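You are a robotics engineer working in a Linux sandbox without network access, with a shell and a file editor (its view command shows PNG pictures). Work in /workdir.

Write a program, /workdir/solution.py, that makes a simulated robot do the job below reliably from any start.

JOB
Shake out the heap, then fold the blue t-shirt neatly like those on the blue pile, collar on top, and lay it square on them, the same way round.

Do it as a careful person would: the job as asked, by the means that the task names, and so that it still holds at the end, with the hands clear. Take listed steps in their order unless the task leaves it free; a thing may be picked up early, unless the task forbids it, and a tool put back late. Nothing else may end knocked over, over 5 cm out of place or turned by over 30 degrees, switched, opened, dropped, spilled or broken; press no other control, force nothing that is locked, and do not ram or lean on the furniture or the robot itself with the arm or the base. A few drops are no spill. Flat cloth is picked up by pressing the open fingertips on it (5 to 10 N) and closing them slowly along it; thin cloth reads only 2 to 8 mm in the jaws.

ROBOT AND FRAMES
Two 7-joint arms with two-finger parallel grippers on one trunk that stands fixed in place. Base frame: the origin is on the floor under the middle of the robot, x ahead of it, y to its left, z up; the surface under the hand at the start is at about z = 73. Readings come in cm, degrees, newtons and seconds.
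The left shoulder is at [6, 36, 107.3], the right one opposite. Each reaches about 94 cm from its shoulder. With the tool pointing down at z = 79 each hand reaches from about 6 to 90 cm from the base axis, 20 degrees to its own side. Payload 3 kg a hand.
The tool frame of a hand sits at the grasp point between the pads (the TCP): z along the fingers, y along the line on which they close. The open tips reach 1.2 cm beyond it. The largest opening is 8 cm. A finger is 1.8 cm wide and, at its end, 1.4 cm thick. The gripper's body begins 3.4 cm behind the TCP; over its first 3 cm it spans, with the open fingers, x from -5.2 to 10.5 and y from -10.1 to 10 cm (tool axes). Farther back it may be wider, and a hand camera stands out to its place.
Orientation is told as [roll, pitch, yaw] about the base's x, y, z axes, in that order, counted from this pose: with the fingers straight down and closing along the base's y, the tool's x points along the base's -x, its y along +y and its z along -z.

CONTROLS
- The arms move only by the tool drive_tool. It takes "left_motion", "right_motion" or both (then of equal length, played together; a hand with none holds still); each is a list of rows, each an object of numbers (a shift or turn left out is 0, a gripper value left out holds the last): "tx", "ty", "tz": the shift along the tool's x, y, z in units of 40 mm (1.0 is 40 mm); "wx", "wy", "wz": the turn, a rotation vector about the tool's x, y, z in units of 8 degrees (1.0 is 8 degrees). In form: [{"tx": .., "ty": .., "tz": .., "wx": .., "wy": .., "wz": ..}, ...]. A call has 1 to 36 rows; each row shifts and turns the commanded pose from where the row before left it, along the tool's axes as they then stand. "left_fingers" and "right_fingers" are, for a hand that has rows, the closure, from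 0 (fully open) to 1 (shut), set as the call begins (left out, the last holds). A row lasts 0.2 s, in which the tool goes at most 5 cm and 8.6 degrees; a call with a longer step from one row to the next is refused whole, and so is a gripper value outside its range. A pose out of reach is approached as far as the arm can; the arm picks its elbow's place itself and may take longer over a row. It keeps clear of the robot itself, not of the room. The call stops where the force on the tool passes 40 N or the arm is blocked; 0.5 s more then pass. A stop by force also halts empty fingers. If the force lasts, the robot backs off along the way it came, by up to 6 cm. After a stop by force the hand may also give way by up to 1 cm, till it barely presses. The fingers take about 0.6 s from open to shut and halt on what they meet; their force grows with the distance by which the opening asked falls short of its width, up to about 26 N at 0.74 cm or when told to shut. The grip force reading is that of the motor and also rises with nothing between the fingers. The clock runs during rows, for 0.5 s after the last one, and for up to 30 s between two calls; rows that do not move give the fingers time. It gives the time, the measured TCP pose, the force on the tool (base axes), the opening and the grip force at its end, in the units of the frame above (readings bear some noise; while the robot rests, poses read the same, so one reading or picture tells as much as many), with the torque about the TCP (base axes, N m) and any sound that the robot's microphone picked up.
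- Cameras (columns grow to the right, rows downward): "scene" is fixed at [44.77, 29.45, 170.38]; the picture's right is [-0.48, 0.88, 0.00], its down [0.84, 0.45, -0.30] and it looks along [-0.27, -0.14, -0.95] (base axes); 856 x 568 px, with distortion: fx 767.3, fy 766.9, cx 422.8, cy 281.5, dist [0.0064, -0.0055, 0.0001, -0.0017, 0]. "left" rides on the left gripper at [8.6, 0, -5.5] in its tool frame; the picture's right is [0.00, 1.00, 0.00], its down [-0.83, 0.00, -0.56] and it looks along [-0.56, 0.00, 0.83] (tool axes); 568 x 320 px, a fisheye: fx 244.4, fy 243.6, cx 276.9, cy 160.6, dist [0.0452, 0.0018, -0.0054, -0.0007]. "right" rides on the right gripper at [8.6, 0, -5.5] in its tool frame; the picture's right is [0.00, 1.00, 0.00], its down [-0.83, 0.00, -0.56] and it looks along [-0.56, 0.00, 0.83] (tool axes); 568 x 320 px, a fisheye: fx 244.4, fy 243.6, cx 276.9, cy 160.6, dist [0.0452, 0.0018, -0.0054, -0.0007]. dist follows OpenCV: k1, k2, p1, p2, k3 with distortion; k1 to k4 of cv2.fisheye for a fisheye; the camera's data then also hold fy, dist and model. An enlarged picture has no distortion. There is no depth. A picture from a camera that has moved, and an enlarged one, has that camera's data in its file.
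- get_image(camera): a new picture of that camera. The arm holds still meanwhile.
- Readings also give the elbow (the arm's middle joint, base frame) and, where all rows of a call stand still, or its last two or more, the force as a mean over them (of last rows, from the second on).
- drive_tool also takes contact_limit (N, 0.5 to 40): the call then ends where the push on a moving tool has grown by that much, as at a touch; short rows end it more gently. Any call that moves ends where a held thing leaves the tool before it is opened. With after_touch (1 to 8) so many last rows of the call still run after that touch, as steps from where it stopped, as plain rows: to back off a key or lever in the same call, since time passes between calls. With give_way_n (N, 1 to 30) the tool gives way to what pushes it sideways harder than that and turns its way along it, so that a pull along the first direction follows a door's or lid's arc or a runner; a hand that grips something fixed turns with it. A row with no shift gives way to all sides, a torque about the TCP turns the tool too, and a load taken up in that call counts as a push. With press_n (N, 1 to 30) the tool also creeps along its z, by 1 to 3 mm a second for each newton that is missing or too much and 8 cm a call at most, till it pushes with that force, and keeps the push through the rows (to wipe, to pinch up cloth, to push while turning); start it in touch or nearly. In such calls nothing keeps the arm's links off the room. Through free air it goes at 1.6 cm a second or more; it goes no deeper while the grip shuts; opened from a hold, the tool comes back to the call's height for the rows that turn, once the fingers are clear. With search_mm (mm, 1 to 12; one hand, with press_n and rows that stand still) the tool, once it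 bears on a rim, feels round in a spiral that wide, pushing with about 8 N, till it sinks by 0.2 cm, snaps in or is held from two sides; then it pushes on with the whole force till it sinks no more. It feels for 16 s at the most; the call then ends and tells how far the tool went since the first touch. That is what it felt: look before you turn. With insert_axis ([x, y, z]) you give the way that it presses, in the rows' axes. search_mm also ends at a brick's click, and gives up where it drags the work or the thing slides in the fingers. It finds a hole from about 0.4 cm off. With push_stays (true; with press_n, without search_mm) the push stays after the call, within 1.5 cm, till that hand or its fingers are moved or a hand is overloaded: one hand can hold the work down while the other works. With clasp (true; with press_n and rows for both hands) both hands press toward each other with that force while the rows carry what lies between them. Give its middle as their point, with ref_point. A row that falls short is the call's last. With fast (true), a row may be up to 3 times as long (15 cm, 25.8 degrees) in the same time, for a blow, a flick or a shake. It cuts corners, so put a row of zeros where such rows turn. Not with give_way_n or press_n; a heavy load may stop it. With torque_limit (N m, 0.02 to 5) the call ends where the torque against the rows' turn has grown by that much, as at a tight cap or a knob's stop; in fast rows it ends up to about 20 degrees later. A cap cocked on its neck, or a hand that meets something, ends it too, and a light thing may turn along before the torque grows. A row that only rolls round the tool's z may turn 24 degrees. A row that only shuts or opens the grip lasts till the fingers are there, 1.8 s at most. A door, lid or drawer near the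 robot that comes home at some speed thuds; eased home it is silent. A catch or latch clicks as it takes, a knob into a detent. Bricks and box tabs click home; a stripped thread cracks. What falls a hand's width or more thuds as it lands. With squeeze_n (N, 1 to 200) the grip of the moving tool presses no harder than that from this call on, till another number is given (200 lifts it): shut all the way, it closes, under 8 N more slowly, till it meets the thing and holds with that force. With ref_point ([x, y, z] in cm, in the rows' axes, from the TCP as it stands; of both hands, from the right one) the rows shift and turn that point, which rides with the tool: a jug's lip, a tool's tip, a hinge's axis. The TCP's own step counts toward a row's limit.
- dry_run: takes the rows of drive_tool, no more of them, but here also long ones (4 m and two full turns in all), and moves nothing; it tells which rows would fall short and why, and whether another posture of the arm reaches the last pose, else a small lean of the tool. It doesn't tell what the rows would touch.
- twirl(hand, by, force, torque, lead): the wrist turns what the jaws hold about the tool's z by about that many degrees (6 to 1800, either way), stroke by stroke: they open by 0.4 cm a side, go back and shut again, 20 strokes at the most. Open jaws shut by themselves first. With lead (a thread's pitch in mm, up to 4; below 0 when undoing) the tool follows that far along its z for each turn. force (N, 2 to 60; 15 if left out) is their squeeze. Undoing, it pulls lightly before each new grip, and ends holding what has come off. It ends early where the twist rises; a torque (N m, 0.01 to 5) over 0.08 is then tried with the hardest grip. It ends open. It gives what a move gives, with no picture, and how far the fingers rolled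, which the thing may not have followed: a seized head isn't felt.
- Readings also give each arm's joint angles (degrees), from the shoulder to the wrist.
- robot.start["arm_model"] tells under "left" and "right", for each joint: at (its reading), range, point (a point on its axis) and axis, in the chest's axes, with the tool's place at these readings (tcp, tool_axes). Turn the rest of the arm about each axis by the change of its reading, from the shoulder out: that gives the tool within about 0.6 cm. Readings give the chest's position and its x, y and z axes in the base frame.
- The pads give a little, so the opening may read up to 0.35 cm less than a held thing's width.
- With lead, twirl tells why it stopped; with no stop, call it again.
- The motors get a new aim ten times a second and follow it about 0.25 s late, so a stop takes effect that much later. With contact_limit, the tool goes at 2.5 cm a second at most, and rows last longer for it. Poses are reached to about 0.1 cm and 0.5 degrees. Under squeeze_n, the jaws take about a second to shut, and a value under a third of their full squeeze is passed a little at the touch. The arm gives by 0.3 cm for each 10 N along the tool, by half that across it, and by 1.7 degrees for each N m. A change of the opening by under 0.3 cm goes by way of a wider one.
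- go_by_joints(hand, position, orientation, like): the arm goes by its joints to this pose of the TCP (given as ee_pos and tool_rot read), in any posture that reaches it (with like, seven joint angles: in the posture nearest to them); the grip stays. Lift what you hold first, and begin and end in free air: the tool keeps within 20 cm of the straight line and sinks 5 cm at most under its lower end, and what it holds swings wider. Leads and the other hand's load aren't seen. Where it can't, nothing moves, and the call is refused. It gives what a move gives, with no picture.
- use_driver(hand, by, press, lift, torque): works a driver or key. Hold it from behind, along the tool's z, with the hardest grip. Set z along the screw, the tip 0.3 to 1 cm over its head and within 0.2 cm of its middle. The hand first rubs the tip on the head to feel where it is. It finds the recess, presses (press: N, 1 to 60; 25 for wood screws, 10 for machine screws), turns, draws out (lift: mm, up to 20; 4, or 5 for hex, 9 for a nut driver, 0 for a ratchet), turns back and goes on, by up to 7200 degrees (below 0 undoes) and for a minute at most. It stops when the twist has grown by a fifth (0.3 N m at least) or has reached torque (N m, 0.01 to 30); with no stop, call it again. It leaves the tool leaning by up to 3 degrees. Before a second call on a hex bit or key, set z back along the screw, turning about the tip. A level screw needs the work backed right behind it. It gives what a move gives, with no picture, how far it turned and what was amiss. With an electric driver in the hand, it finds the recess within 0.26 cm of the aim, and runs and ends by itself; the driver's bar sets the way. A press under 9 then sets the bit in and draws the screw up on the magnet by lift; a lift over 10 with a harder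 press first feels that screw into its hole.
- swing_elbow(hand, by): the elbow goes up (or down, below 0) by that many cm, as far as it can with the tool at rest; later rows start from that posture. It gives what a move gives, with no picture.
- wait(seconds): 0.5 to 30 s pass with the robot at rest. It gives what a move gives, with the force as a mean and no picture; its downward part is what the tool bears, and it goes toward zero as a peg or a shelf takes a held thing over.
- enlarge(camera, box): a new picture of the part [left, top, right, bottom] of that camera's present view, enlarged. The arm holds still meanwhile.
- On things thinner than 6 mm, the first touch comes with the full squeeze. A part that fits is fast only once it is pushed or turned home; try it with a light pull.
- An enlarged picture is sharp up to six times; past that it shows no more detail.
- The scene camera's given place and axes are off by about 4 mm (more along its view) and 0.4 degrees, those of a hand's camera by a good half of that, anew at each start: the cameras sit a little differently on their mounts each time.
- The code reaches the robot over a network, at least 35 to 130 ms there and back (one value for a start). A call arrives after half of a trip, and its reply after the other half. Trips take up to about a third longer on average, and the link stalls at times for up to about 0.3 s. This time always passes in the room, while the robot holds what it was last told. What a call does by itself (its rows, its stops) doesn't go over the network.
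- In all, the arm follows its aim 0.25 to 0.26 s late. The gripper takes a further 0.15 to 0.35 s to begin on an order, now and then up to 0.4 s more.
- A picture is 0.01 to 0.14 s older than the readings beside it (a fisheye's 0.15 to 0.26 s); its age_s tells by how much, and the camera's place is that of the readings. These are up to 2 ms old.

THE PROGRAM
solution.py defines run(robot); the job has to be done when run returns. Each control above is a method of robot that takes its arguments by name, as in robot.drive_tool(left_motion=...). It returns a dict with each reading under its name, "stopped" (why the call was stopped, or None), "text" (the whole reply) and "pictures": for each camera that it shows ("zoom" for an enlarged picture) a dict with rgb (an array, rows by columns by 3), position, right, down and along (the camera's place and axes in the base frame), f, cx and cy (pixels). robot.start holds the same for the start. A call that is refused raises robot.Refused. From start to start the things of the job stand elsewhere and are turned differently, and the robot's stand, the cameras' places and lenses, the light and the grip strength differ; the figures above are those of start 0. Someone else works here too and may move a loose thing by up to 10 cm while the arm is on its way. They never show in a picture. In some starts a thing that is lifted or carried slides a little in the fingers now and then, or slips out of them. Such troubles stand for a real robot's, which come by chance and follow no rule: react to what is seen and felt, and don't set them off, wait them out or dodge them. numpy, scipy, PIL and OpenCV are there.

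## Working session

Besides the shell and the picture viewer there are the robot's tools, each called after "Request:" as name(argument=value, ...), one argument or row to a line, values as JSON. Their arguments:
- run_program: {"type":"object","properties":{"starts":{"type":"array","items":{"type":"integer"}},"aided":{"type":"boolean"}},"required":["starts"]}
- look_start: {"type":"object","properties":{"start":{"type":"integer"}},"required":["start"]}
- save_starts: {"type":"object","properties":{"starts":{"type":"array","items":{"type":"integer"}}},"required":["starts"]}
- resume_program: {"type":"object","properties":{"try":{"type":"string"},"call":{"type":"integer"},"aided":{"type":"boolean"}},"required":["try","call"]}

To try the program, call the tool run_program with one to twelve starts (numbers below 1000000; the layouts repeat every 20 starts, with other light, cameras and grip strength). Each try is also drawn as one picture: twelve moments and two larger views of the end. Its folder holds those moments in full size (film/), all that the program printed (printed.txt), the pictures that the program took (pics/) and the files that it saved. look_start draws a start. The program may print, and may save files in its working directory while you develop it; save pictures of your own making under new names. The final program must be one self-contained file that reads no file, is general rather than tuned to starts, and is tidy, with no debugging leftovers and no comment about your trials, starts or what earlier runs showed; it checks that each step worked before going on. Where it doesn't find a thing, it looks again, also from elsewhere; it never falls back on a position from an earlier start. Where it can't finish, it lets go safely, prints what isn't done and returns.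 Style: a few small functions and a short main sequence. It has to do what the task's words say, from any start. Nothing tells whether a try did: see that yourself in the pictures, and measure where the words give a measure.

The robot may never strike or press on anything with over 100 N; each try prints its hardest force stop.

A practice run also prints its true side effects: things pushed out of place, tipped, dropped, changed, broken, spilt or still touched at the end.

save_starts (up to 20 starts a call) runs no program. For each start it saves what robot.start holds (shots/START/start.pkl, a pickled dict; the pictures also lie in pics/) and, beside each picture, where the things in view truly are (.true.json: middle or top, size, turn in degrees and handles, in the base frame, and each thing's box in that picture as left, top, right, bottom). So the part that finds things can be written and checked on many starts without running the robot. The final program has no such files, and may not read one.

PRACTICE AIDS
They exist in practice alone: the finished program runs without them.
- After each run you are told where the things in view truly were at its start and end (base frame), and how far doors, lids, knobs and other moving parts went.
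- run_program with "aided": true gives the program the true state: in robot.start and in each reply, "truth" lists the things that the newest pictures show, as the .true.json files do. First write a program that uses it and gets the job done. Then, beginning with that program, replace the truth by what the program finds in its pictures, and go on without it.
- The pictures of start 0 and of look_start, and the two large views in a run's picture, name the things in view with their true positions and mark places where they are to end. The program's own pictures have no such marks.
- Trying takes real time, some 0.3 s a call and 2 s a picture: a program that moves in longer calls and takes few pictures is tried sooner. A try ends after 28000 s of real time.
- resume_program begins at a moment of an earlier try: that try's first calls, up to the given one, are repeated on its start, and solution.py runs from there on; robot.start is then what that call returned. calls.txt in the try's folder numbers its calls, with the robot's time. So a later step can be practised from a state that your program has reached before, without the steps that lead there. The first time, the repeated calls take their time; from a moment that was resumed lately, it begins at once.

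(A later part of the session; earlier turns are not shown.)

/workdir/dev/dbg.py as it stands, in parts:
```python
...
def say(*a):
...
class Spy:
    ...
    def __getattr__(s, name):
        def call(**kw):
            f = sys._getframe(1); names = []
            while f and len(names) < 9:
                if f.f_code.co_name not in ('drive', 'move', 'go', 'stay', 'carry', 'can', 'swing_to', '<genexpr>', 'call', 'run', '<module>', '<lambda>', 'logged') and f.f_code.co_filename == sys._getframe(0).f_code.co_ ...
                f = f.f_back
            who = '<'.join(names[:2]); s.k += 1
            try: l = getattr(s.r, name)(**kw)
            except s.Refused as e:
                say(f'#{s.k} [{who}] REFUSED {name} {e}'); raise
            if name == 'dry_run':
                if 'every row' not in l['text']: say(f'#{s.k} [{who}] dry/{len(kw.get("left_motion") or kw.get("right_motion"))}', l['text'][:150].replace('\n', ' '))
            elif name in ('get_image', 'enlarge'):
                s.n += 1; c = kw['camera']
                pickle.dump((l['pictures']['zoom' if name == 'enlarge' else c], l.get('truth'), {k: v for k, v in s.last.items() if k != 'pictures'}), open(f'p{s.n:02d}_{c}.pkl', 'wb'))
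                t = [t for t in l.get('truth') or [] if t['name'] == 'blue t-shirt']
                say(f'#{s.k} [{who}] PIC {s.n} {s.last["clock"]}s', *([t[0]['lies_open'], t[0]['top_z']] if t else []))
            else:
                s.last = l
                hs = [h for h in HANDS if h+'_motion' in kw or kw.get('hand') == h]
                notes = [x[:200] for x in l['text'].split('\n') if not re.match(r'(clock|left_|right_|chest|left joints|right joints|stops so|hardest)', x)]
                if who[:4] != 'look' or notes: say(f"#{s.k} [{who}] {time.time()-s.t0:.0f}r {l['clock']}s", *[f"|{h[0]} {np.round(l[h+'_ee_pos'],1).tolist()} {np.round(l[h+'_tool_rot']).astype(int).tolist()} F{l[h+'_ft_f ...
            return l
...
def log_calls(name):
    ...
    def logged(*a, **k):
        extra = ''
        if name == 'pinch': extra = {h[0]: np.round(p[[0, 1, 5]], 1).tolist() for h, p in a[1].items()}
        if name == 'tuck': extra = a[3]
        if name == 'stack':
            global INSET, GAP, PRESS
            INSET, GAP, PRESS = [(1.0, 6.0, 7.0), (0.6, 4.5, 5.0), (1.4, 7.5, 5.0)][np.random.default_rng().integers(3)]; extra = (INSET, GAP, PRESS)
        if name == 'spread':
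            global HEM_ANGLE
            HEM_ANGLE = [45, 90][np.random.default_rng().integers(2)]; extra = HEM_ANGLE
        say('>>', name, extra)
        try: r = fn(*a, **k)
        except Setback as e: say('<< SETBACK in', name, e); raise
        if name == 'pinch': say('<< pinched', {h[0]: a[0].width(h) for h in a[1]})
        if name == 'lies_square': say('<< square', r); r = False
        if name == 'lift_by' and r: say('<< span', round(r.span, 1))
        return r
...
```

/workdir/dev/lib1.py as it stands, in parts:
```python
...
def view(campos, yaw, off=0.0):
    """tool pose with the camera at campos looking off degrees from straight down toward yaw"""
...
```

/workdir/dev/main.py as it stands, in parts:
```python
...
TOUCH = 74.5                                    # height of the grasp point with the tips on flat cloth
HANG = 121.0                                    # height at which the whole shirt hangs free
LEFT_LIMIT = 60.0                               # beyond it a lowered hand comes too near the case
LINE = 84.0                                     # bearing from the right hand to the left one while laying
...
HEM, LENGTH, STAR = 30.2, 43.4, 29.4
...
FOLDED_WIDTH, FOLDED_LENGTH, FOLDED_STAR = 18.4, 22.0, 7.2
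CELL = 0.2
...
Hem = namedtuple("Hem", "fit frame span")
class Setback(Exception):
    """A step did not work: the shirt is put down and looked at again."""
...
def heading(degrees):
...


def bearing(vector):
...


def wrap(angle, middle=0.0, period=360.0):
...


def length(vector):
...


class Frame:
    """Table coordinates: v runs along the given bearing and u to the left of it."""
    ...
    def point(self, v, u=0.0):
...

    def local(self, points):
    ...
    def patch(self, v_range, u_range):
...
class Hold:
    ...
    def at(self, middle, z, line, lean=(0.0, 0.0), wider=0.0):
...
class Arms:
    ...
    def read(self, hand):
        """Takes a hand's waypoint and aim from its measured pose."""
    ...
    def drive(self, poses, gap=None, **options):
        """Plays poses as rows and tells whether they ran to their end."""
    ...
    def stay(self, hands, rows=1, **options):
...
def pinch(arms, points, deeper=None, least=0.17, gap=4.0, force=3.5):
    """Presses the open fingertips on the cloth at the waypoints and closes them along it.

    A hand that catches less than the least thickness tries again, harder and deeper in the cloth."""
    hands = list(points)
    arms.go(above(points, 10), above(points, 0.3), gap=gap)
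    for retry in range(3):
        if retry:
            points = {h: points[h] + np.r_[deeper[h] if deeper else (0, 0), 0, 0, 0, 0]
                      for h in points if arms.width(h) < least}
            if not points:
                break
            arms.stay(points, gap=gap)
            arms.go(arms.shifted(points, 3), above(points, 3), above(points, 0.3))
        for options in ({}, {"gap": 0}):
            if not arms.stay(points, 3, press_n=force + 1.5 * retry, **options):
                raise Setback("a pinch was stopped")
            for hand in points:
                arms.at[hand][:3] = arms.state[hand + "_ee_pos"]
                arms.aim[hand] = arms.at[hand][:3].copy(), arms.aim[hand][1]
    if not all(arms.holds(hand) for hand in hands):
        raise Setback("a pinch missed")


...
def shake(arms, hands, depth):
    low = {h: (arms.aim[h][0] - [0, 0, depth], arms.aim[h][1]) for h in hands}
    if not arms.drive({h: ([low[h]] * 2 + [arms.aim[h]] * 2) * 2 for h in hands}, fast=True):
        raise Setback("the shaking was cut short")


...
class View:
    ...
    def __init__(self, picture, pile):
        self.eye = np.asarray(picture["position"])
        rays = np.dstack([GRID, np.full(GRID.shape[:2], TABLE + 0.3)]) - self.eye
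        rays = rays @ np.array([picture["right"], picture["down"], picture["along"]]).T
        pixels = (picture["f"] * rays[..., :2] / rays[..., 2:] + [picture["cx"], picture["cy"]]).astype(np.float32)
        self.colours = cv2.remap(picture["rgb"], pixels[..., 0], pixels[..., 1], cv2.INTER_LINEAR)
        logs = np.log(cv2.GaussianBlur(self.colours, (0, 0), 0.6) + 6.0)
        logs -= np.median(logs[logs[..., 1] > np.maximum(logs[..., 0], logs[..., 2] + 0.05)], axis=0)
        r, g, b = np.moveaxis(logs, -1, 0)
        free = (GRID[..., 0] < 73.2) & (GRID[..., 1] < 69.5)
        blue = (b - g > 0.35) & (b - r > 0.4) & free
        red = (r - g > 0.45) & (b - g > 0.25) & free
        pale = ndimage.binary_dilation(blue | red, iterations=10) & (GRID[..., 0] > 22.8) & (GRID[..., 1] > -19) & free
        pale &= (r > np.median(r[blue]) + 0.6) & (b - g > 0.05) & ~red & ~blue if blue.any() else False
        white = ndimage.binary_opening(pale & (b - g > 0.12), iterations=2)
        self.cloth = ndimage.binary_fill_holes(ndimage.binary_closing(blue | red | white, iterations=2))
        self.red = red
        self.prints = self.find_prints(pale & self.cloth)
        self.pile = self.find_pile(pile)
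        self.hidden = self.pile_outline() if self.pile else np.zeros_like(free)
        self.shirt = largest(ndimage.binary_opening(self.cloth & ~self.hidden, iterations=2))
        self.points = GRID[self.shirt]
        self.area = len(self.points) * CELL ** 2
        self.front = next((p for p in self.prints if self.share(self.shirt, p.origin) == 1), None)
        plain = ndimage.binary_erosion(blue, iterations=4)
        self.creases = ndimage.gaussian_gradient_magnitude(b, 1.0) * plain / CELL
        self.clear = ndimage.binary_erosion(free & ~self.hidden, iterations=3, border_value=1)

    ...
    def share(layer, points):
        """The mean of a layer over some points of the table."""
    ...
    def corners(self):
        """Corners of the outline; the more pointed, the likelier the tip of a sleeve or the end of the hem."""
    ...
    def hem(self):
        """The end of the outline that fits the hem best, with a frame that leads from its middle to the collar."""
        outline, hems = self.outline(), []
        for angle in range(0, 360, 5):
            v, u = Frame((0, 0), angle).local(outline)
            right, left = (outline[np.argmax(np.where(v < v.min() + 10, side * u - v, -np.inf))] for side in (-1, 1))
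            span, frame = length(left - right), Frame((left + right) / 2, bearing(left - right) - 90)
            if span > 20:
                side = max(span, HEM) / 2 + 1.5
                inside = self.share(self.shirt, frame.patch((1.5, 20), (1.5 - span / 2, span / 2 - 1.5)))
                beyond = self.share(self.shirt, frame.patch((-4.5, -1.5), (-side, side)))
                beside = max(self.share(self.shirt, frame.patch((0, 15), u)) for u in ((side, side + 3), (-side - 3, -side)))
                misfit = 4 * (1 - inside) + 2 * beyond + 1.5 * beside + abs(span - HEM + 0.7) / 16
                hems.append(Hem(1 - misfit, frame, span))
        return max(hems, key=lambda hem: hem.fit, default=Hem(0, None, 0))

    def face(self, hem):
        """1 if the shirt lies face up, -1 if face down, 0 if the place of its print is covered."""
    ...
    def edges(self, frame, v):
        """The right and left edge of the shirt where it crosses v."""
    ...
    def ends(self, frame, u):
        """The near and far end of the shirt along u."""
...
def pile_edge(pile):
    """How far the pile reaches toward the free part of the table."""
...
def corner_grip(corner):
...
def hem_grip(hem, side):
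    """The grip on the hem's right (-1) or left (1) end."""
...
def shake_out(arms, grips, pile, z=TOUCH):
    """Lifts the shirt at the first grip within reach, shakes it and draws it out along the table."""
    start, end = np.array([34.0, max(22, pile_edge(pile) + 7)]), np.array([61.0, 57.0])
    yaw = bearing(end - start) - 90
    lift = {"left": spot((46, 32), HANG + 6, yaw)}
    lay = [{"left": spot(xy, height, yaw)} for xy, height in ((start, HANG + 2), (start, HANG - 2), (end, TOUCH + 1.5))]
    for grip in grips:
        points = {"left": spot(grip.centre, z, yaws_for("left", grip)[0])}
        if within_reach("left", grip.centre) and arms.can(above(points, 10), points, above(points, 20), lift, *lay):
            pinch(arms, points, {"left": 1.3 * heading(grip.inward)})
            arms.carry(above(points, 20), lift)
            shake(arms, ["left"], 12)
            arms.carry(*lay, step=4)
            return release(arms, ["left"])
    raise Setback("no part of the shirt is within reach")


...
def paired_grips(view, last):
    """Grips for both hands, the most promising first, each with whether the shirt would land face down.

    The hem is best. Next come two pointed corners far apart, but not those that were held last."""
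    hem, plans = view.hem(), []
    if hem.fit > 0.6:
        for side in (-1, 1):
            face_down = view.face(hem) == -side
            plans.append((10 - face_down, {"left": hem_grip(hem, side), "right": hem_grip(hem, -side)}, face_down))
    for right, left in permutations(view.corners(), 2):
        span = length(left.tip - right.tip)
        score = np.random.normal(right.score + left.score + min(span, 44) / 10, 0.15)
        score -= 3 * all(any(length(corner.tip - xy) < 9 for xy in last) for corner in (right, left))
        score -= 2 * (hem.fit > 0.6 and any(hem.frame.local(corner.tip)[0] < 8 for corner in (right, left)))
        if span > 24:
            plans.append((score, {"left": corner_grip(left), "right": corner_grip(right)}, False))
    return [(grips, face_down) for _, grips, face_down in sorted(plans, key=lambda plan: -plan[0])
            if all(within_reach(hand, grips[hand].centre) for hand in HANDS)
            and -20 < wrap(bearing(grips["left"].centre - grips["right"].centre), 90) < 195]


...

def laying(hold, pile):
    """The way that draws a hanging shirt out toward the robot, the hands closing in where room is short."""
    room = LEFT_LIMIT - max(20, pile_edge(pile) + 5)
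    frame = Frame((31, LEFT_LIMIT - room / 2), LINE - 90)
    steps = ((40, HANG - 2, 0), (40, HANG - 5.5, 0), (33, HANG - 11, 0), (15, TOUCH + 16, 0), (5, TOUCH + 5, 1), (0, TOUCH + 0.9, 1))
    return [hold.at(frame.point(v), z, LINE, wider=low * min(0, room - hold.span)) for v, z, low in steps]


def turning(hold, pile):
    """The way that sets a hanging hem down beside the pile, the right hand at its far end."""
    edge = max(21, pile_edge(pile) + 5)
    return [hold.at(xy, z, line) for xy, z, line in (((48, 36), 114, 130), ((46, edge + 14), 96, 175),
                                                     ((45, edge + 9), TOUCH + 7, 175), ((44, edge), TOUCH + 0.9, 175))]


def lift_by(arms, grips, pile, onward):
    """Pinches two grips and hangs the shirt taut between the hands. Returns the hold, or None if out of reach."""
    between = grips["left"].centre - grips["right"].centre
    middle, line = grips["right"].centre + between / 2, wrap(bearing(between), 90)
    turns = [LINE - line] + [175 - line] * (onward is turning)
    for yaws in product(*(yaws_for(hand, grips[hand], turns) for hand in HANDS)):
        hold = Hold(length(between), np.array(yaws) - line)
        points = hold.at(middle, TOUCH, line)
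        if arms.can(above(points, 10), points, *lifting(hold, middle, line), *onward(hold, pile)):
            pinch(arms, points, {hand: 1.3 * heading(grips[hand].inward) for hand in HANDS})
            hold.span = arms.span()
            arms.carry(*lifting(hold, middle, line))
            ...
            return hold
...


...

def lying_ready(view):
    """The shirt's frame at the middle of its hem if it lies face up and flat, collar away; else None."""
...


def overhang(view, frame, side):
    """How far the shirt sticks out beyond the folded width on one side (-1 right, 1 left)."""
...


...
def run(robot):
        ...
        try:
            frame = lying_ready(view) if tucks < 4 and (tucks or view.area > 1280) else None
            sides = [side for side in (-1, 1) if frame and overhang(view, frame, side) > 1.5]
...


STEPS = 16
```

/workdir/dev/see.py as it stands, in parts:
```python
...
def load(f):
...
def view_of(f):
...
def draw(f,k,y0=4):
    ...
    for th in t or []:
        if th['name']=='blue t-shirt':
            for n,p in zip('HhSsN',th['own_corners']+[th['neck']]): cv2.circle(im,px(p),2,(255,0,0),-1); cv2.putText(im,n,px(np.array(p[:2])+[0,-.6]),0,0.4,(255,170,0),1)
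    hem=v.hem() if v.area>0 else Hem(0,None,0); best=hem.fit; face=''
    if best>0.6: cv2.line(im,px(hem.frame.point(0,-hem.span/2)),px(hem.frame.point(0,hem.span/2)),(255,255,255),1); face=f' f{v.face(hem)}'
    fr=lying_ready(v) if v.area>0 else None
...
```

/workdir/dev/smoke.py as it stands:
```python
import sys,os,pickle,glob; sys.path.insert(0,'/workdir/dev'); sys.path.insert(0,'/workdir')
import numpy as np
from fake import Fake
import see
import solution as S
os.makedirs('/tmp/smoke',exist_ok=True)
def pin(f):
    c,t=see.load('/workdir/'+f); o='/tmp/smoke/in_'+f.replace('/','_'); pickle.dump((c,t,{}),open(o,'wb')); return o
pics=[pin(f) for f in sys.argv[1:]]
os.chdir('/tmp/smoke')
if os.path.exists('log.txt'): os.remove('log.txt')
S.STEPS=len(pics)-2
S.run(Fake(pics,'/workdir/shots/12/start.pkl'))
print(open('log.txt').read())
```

View /workdir/dev/t.png

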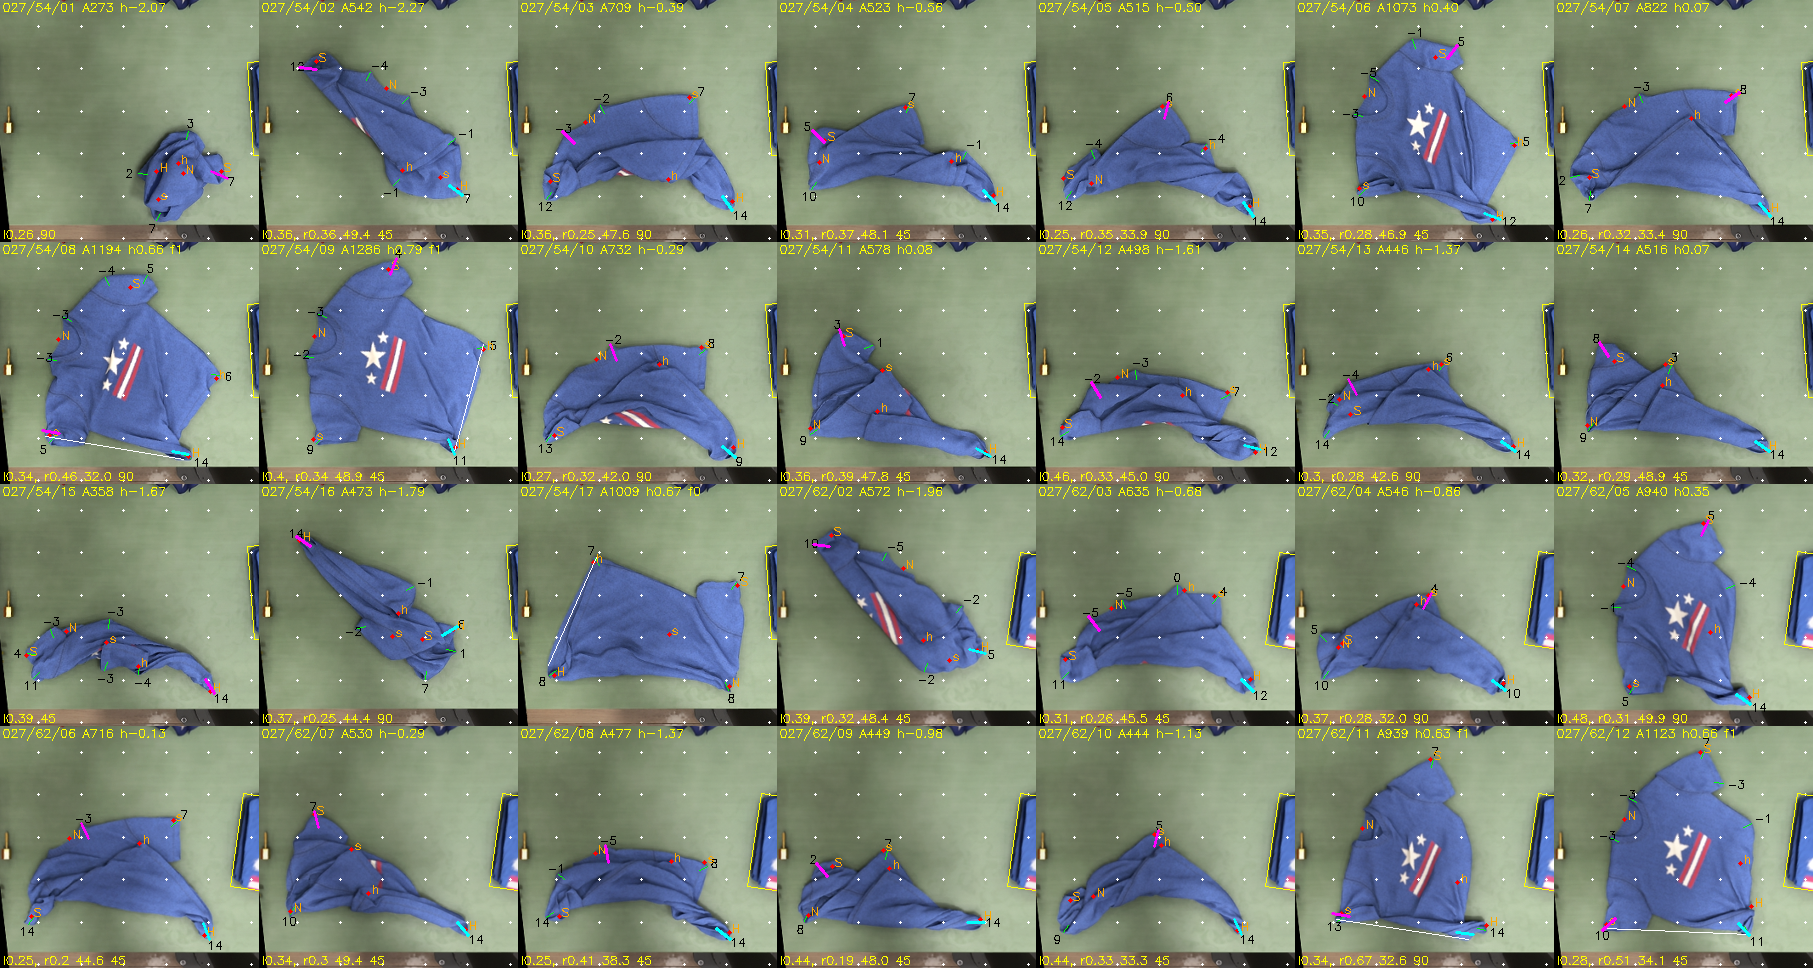

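```bash
cd /workdir; sed -n '/PIC 2 /,/PIC 4 /p' runs/027_start58/log.txt | sed 's/F\[[^]]*\]//g' | cut -c1-130; Y0=0 python dev/see.py 5 1.15 runs/027_start57/p1[12]*.pkl runs/027_start60/p1[45]*.pkl runs/027_start59/p1[3-7]*.pkl runs/027_start56/p16*.pkl 2>/dev/null
```

```text
#16 [look] PIC 2 32.9s 0.46 76.9
>> spread 90
>> lift_by 
>> pinch {'l': [61.7, 57.3, -32.2], 'r': [40.7, 20.1, 172.6]}
#18 [pinch<lift_by] 294r 36.8s |l [61.8,57.1,74.6] [0,0,-33]  w4.0 |r [40.8,20.2,74.8] [0,0,172]  w4.0
#19 [pinch<lift_by] 313r 38.0s |l [61.8,57.1,74.5] [0,0,-33]  w3.99 |r [40.9,20.2,74.6] [0,0,172]  w3.97
#20 [pinch<lift_by] 370r 41.3s |l [61.8,57.0,74.5] [0,0,-33]  w0.36 |r [40.9,20.2,74.7] [0,0,173]  w0.4
<< pinched {'l': 0.36, 'r': 0.4}
#21 [lift_by<spread] 416r 44.3s |l [54.2,59.3,120.9] [0,0,-9]  w0.36 |r [49.7,16.6,120.6] [0,0,-164]  w0.39
#22 [lift_by<spread] 439r 46.2s |l [54.4,61.0,120.8] [0,0,-9]  w0.33 |r [49.6,15.1,120.7] [0,0,-164]  w0.4 stopped in row 3 (left 
#23 [lift_by<spread] 448r 47.0s |l [54.4,60.5,121.0] [0,0,-9]  w0.33 |r [49.5,15.5,121.0] [0,0,-164]  w0.39
<< span 45.3
#24 [shake<spread] 475r 49.2s |l [54.4,60.4,121.2] [0,0,-9]  w0.33 |r [49.6,15.3,121.1] [0,0,-164]  w0.4
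#25 [spread] 492r 50.6s |l [73.2,59.9,119.0] [0,0,-9]  w0.33 |r [68.2,14.8,119.2] [-8,19,-165]  w0.39
#26 [spread] 545r 54.8s |l [33.1,59.8,75.3] [0,0,-8]  w0.33 |r [29.1,23.0,75.5] [0,0,-164]  w0.39
#27 [release<spread] 557r 55.9s |l [33.1,59.9,75.2] [0,0,-8]  w2.16 |r [29.0,23.0,75.4] [0,0,-164]  w2.18
#28 [release<spread] 566r 56.7s |l [31.2,60.1,75.3] [0,0,-9]  w2.15 |r [27.1,23.1,75.4] [0,0,-164]  w2.18
#29 [release<spread] 577r 58.2s |l [31.0,60.1,90.3] [0,0,-8]  w2.15 |r [27.0,23.2,90.3] [0,0,-164]  w2.18
#33 [look] PIC 3 65.3s 0.56 76.4
>> spread 45
>> lift_by 
>> pinch {'l': [56.6, 50.9, -53.1], 'r': [52.8, 23.7, 36.9]}
#35 [pinch<lift_by] 590r 68.7s |l [56.6,50.9,74.9] [0,0,-53]  w4.01 |r [52.7,23.7,74.6] [0,0,37]  w3.99
#36 [pinch<lift_by] 598r 69.8s |l [56.6,50.8,74.6] [0,0,-53]  w4.02 |r [52.7,23.7,74.5] [0,0,37]  w3.99
#37 [pinch<lift_by] 655r 75.8s |l [56.6,50.8,74.6] [0,0,-53]  w0.24 |r [52.6,23.6,74.5] [0,0,37]  w0.4
<< pinched {'l': 0.24, 'r': 0.4}
#38 [lift_by<spread] 685r 78.8s |l [53.2,51.6,120.8] [0,0,-51]  w0.24 |r [50.6,24.6,120.9] [2,-10,39]  w0.42
#39 [lift_by<spread] 696r 80.3s |l [53.4,52.9,120.7] [0,0,-51]  w0.24 |r [50.5,23.2,120.9] [2,-7,39]  w0.42 stopped in row 3 (left
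#40 [lift_by<spread] 701r 81.1s |l [53.5,52.5,121.0] [0,0,-51]  w0.24 |r [50.5,23.6,120.9] [2,-8,39]  w0.42
<< span 28.9
#41 [shake<spread] 723r 83.5s |l [53.6,52.6,121.2] [0,0,-51]  w0.24 |r [50.6,23.8,120.9] [2,-8,39]  w0.42
#42 [spread] 739r 85.4s |l [72.4,51.9,119.1] [0,0,-51]  w0.24 |r [69.2,23.1,118.7] [3,-37,38]  w0.42
#43 [spread] 773r 89.4s |l [32.6,55.8,75.4] [0,0,-51]  w0.24 |r [29.3,26.6,75.4] [0,1,39]  w0.42
#44 [release<spread] 784r 90.6s |l [32.7,55.9,75.4] [0,0,-51]  w2.18 |r [29.2,26.6,75.4] [0,1,39]  w2.23
#45 [release<spread] 791r 91.5s |l [30.7,56.1,75.4] [0,0,-51]  w2.18 |r [27.1,26.9,75.5] [0,1,39]  w2.23
#46 [release<spread] 805r 93.9s |l [30.5,56.3,90.3] [0,0,-50]  w2.18 |r [27.1,26.9,90.3] [0,1,39]  w2.23
#50 [look] PIC 4 101.5s 0.81 76.5
```

View /workdir/dev/t.png

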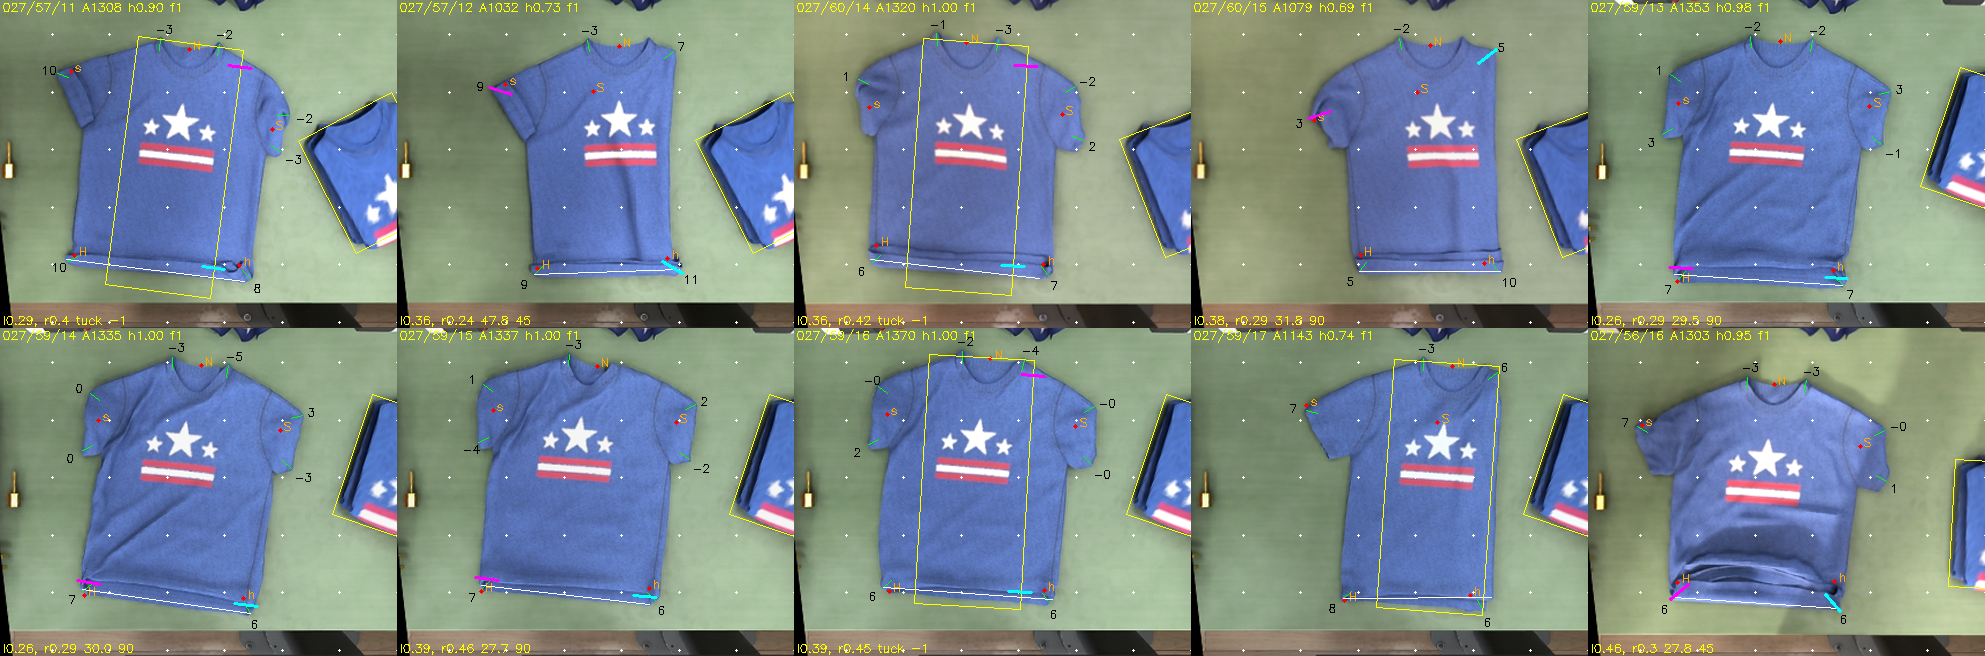

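```bash
cd /workdir; cat > /tmp/c.py <<'E'
import sys,glob,warnings; sys.path.insert(0,'dev'); warnings.simplefilter('ignore')
from see import *
for f in sorted(glob.glob('runs/02[67]_*/p*.pkl')):
    s=[x for x in pickle.load(open(f,'rb'))[1] if x['name']=='blue t-shirt'][0]
    if s['lies_open']<0.58: continue
    v,t=view_of(f)
    if not v.front or abs(v.front.angle)>30: continue
    fr=Frame(v.front.point(-STAR),v.front.angle); panel=fr.patch((5,38),(-7.5,7.5))
    print(f[5:-9],s['lies_open'],int(v.area),'ang',round(fr.angle),'ends',np.round([v.ends(fr,u) for u in(-6,6)],1).ravel(),'edges',np.round([v.edges(fr,x) for x in(6,13,20)],1).ravel(),'cr',round(v.share(v.creases,panel),3),lying_ready(v) is not None)
E
python /tmp/c.py
```

```text
026_start45/p12 0.92 1421 ang -3 ends [ 1.1 44.2  1.2 44.5] edges [-15.8  16.1 -15.7  16.2 -15.9  16.2] cr 0.031 True
026_start45/p13 0.77 1163 ang -1 ends [ 0.5 44.3  0.8 44.4] edges [-9.2 16.2 -9.5 16.1 -9.6 16.2] cr 0.037 True
026_start49/p09 0.6 860 ang -8 ends [17.4 43.1 23.4 43.3] edges [  0.    0.  -21.1 -13.1 -21.   -0.2] cr 0.022 False
026_start51/p11 0.86 1297 ang -4 ends [-0.3 40.8 -0.3 41.4] edges [-14.6  17.1 -14.5  17.  -13.8  16.7] cr 0.029 True
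026_start51/p12 0.77 1163 ang 1 ends [-0.6 41.6 -0.5 41.2] edges [ -9.7  17.4 -10.4  17.5 -10.9  17.2] cr 0.04 True
026_start51/p13 0.6 898 ang 1 ends [-1.  41.8 -1.2 41.8] edges [-11.4   9.  -12.3   9.3 -12.5   9.1] cr 0.035 True
027_start52/p11 0.63 963 ang 21 ends [13.9 43.2 20.7 42.8] edges [  0.    0.  -18.4  -6.9 -17.9   5.2] cr 0.02 False
027_start52/p14 0.76 1160 ang -10 ends [ 6.2 43.7  6.  43.1] edges [-10.2  16.1 -16.3  15.6 -16.   14.9] cr 0.04 False
027_start52/p15 0.8 1231 ang -6 ends [ 6.7 44.5  6.  43.3] edges [ -3.2  16.1 -16.2  16.1 -16.2  16.2] cr 0.039 False
027_start52/p16 0.8 1214 ang -12 ends [ 6.8 44.8  6.1 43.5] edges [  1.4  14.4 -16.3  15.8 -16.4  15.7] cr 0.036 False
027_start52/p17 0.8 1225 ang -9 ends [ 6.7 44.8  6.1 43.6] edges [ -2.3  14.5 -16.5  16.1 -16.5  16.2] cr 0.041 False
027_start53/p05 0.88 1322 ang -1 ends [ 1.7 44.5  3.2 44. ] edges [-14.4  15.4 -15.7  15.5 -15.6  16.2] cr 0.052 False
027_start53/p07 0.76 1148 ang -3 ends [ 5.1 43.3  5.7 42.8] edges [-15.5  15.1 -15.8  15.2 -15.7  14.3] cr 0.045 False
027_start53/p08 0.82 1245 ang -1 ends [ 5.2 43.9  5.9 43.7] edges [-16.1  15.1 -16.2  15.9 -16.   16. ] cr 0.04 False
027_start53/p09 0.81 1226 ang -2 ends [ 5.2 44.4  5.6 43.7] edges [-15.5  15.3 -15.9  15.5 -15.9  15.7] cr 0.041 False
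027_start53/p10 0.84 1269 ang -6 ends [ 4.9 44.4  5.1 43.9] edges [-15.4  15.7 -16.1  15.7 -16.2  16. ] cr 0.045 False
027_start53/p11 0.82 1242 ang -1 ends [ 5.2 44.6  5.1 43.9] edges [-15.5  15.3 -16.2  15.3 -16.2  15.6] cr 0.043 False
027_start53/p12 0.84 1259 ang -2 ends [ 5.  44.6  5.3 44.1] edges [-15.4  15.4 -16.1  15.5 -16.2  15.8] cr 0.044 False
027_start53/p13 0.85 1285 ang -3 ends [ 4.3 44.8  4.8 44.6] edges [-15.6  15.8 -16.4  15.8 -16.3  15.8] cr 0.046 False
027_start53/p14 0.83 1252 ang -3 ends [ 4.8 44.6  5.2 44.2] edges [-15.2  15.1 -16.1  15.9 -16.2  16.1] cr 0.044 False
027_start53/p15 0.84 1265 ang -4 ends [ 4.7 44.4  4.8 44.2] edges [-15.3  15.2 -16.2  15.5 -16.3  16.1] cr 0.041 False
027_start53/p16 0.84 1273 ang -2 ends [ 3.7 44.5  4.2 44.1] edges [-15.7  15.6 -16.   15.4 -16.2  15.7] cr 0.043 False
027_start53/p17 0.86 1288 ang 0 ends [ 3.9 44.5  4.3 43.9] edges [-15.7  15.3 -16.1  15.7 -16.3  15.9] cr 0.044 False
027_start53/p18 0.85 1289 ang -2 ends [ 2.5 43.9  3.6 43.3] edges [-16.4  15.2 -16.3  15.3 -16.3  15.3] cr 0.056 False
027_start56/p15 0.77 1178 ang -4 ends [ 4.4 42.5  4.  41.4] edges [-13.4  15.7 -14.1  15.5 -14.7  15.2] cr 0.185 False
027_start56/p16 0.85 1302 ang -4 ends [ 4.1 43.6  4.  42.6] edges [-14.9  15.2 -15.3  15.8 -15.8  16. ] cr 0.12 False
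027_start56/p17 0.87 1338 ang -5 ends [ 3.2 44.4  3.3 43. ] edges [-15.3  15.6 -15.8  16.5 -16.   16.5] cr 0.131 False
027_start57/p10 0.82 1245 ang -12 ends [ 4.2 42.9  3.7 42. ] edges [-15.5  15.8 -15.4  15.9 -15.3  16.3] cr 0.039 False
027_start57/p11 0.86 1307 ang -7 ends [ 3.3 43.8  2.9 43.5] edges [-15.7  16.1 -15.2  16.4 -15.2  16.5] cr 0.038 True
027_start57/p12 0.68 1032 ang 1 ends [ 2.3 43.5  2.3 43.3] edges [-9.8 15.4 -8.3 15.7 -8.5 16. ] cr 0.053 False
027_start59/p09 0.8 1195 ang 3 ends [ 4.3 42.   5.6 42.6] edges [-13.3  15.5 -13.7  16.4 -14.3  16.2] cr 0.082 False
027_start59/p10 0.83 1243 ang 1 ends [ 4.6 43.8  5.7 43.5] edges [-13.9  14.1 -14.7  16.5 -15.2  16.4] cr 0.088 False
027_start59/p11 0.85 1273 ang 0 ends [ 3.6 43.2  4.  42.6] edges [-14.6  16.2 -14.8  16.  -15.2  15.8] cr 0.084 False
027_start59/p12 0.87 1289 ang -1 ends [ 3.3 43.6  3.4 42.8] edges [-15.8  15.4 -15.7  15.5 -15.6  15.4] cr 0.08 False
027_start59/p13 0.9 1353 ang -4 ends [ 1.2 44.2  1.  43. ] edges [-14.3  15.3 -15.7  15.2 -15.8  15. ] cr 0.053 False
027_start59/p14 0.9 1334 ang -6 ends [ 0.4 43.3  0.8 42.2] edges [-16.3  15.1 -16.2  14.6 -16.4  14.4] cr 0.065 False
027_start59/p15 0.9 1337 ang -5 ends [ 1.1 42.4  1.3 42.4] edges [-16.2  15.3 -16.5  15.2 -16.5  15.2] cr 0.044 False
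027_start59/p16 0.92 1370 ang -5 ends [ 1.4 43.7  1.4 43.2] edges [-16.1  15.1 -16.1  15.7 -16.1  15.5] cr 0.037 True
027_start59/p17 0.77 1143 ang -4 ends [ 0.5 43.6  1.  43. ] edges [-10.7  15.8 -10.4  15.7 -10.1  15.4] cr 0.036 True
027_start60/p12 0.83 1277 ang -6 ends [ 4.6 42.8  3.7 43.5] edges [-17.8  14.5 -16.1  15.4 -15.6  15.9] cr 0.04 False
027_start60/p13 0.84 1283 ang -5 ends [ 4.1 42.9  3.8 43.6] edges [-17.8  14.4 -15.7  15.5 -15.3  15.8] cr 0.037 False
027_start60/p14 0.86 1319 ang -6 ends [ 3.5 43.1  3.1 43.9] edges [-16.8  15.3 -16.   15.6 -15.5  15.9] cr 0.042 True
027_start60/p15 0.7 1078 ang 0 ends [ 3.1 43.1  3.3 44.4] edges [-10.9  14.9 -10.2  15.5 -10.   15.8] cr 0.047 False
```

```bash
cd /workdir; cat > dev/ed.py <<'E'
class Ed:
    def __init__(s,f): s.f=f; s.s=open(f).read()
    def rep(s,a,b):
        assert s.s.count(a)==1,(a,s.s.count(a)); s.s=s.s.replace(a,b)
    def between(s,a,b,new):
        i=s.s.index(a); j=s.s.index(b,i) if b else len(s.s); s.s=s.s[:i]+new+s.s[j:]
    def save(s): open(s.f,'w').write(s.s)
E
cat > /tmp/edit.py <<'E'
import sys; sys.path.insert(0,'dev')
from ed import Ed
e=Ed('dev/main.py')
e.rep("LEFT_LIMIT = 60.0 ","LEFT_LIMIT = 61.0 ")
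e.rep('''        for options in ({}, {"gap": 0}):
            if not arms.stay(points, 3, press_n''','''        for rows, options in ((3, {}), (1, {"gap": 0})):
            if not arms.stay(points, rows, press_n''')
e.rep('''    if not arms.drive({h: ([low[h]] * 2 + [arms.aim[h]] * 2) * 2 for h in hands}, fast=True):
        raise Setback("the shaking was cut short")
''','''    arms.drive({h: ([low[h]] * 2 + [arms.aim[h]] * 2) * 2 for h in hands}, fast=True)
''')
e.rep('shake(arms, ["left"], 12)','shake(arms, ["left"], 10)')
e.rep('''        plain = ndimage.binary_erosion(blue, iterations=4)
        self.creases = ndimage.gaussian_gradient_magnitude(b, 1.0) * plain / CELL
''','')
e.rep('''                hems.append(Hem(1 - misfit, frame, span))''','''                if self.front:
                    misfit += 0.35 if abs(wrap(frame.angle - self.front.angle)) > 35 else -0.35
                hems.append(Hem(1 - misfit, frame, span))''')
e.between('''    hem, plans = view.hem(), []''','''    return [(grips, face_down) for _''','''    def held_last(*points):
        return all(any(length(point - xy) < 9 for xy in last) for point in points)

    hem, plans = view.hem(), []
    found = hem.fit > 0.68
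    for side in (-1, 1) if found else ():
        grips = {"left": hem_grip(hem, side), "right": hem_grip(hem, -side)}
        face_down = view.face(hem) == -side
        rolled = not view.front or length(view.front.origin - hem.frame.origin) < STAR - 3
        if face_down or not (rolled and held_last(*(grip.centre for grip in grips.values()))):
            plans.append((10 - face_down, grips, face_down))
    for right, left in permutations(view.corners(), 2):
        span, scores = length(left.tip - right.tip), sorted((right.score, left.score))
        score = np.random.normal(2 * scores[0] + scores[1] / 2 + min(span, 44) / 10, 0.15)
        score -= 3 * held_last(right.tip, left.tip)
        score -= 3 * (found and any(hem.frame.local(corner.tip)[0] < 8 for corner in (right, left)))
        if span > 24:
            plans.append((score, {"left": corner_grip(left), "right": corner_grip(right)}, False))
''')
e.between('def laying(','def lift_by(','''def laying(hold, pile):
    """The way that draws a hanging shirt out toward the robot, the hands closing in where room is short."""
    right, left = max(19, pile_edge(pile) + 4), LEFT_LIMIT - 2.5
    frame = Frame((29, (right + left) / 2), LINE - 90)
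    short = min(0, left - right - hold.span)
    steps = ((45, HANG - 2, 0), (45, HANG - 5.5, 0), (37, HANG - 11.5, 0), (18, TOUCH + 16, 0), (7, TOUCH + 5, 1), (0, TOUCH + 0.9, 1))
    return [hold.at(frame.point(v), z, LINE, wider=low * short) for v, z, low in steps]


def turning(hold, pile):
    """The way that sets a hanging hem down beside the pile, the right hand at its far end."""
    y = max(20, pile_edge(pile) + 4)
    steps = (((51, 38), 114, 115), ((50, y + 14), 96, 145), ((50, y + 12), TOUCH + 6, 155), ((46, y), TOUCH + 0.9, 175))
    return [hold.at(*step) for step in steps]


''')
e.between('def lying_ready(','def overhang(','''def lying_ready(view, tucked):
    """The shirt's frame at the middle of its hem if it lies face up and flat, collar away; else None.

    Its sides have to lie spread, or, once tucking has begun, spread or tucked."""
    if view.front is None or abs(view.front.angle) > 25 or (not tucked and view.area < 1270):
        return None
    frame = Frame(view.front.point(-STAR), view.front.angle)
    right, left = view.edges(frame, 7)
    middle = (left + right) / 2 if abs(left + right) < 3 else right + FOLDED_WIDTH / 2 if left > -right else 0
    if abs(middle) < 2:
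        angle = bearing(view.front.origin - frame.point(7, middle))
        frame = Frame(view.front.origin - STAR * heading(angle), angle)
    near, far = np.transpose([view.ends(frame, u) for u in (-6, 6)])
    sides = np.abs([view.edges(frame, v) for v in (7, 13, 20)]).T
    straight = all(abs(side - HEM / 2 - 0.5).max() < 2 or (tucked and abs(side - FOLDED_WIDTH / 2 - 1).max() < 2.7)
                   for side in sides)
    return frame if straight and abs(near - 1).max() < 3 and abs(far - LENGTH).max() < 2.7 else None


''')
e.rep("lying_ready(view) if tucks < 4 and (tucks or view.area > 1280) else None","lying_ready(view, tucks > 0) if tucks < 5 else None")
e.rep("STEPS = 16","STEPS = 10")
e.save()
e=Ed('dev/dbg.py')
e.rep("say('<< square', r); r = False","say('<< square', r); r = True")
e.rep("[45, 90][np.random.default_rng().integers(2)]","[0, 45, 90][np.random.default_rng().integers(3)]")
e.save()
e=Ed('dev/see.py'); e.rep("lying_ready(v)","lying_ready(v,True)"); e.rep("best>0.6:","best>0.68:"); e.save()
E
python /tmp/edit.py; cat dev/main.py dev/dbg.py > solution.py
PLAN=1 python dev/see.py 7 0.85 $(for x in 54/03 54/04 54/06 54/07 54/08 54/09 54/10 62/03 62/05 62/06 62/11 62/12 52/05 52/11 52/12 52/15 57/12 60/15 59/13 59/14 56/17 53/05 55/04 55/05 55/07 61/03 63/03 63/04; do echo runs/027_start${x%/*}/p${x#*/}_left.pkl; done)
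python dev/smoke.py runs/025_start20/p01_left.pkl runs/026_start40/p02_left.pkl runs/026_start40/p06_left.pkl runs/026_start46/p05_left.pkl runs/026_start45/p12_left.pkl runs/026_start45/p13_left.pkl runs/023_start12/p07_left.pkl runs/023_start12/p10_left.pkl runs/023_start12/p10_left.pkl 2>&1 | grep ">>\|<<\|Error\|File" | tr '\n' ' ' | cut -c1-1500
```

```text
>> spread 0 >> shake_out  >> pinch {'l': [34.4, 36.1, -30.3]} << pinched {'l': 0.4} >> spread 0 >> lift_by  >> pinch {'l': [61.3, 56.4, -45.0], 'r': [40.2, 19.5, 161.3]} << pinched {'l': 0.4, 'r': 0.4} << span 47.4 >> spread 45 >> lift_by  >> pinch {'l': [30.9, 56.6, 37.6], 'r': [27.3, 28.4, 127.6]} << pinched {'l': 0.4, 'r': 0.4} << span 41.3 >> turn_round  >> lift_by  >> pinch {'l': [55.5, 21.2, -139.6], 'r': [27.3, 23.5, 130.4]} << pinched {'l': 0.4, 'r': 0.4} << span 41.2 >> tuck -1 >> pinch {'l': [67.2, 27.2, -3.8], 'r': [29.4, 29.7, 176.2]} << pinched {'l': 0.4, 'r': 0.4} >> tuck 1 >> pinch {'l': [67.6, 34.3, -0.8], 'r': [29.4, 34.8, 179.2]} << pinched {'l': 0.4, 'r': 0.4} >> stack (1.0, 6.0, 7.0) >> pinch {'l': [45.7, 36.4, -92.9], 'r': [44.8, 19.6, 87.1]} << pinched {'l': 0.4, 'r': 0.4} >> lies_square  << square False 
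```

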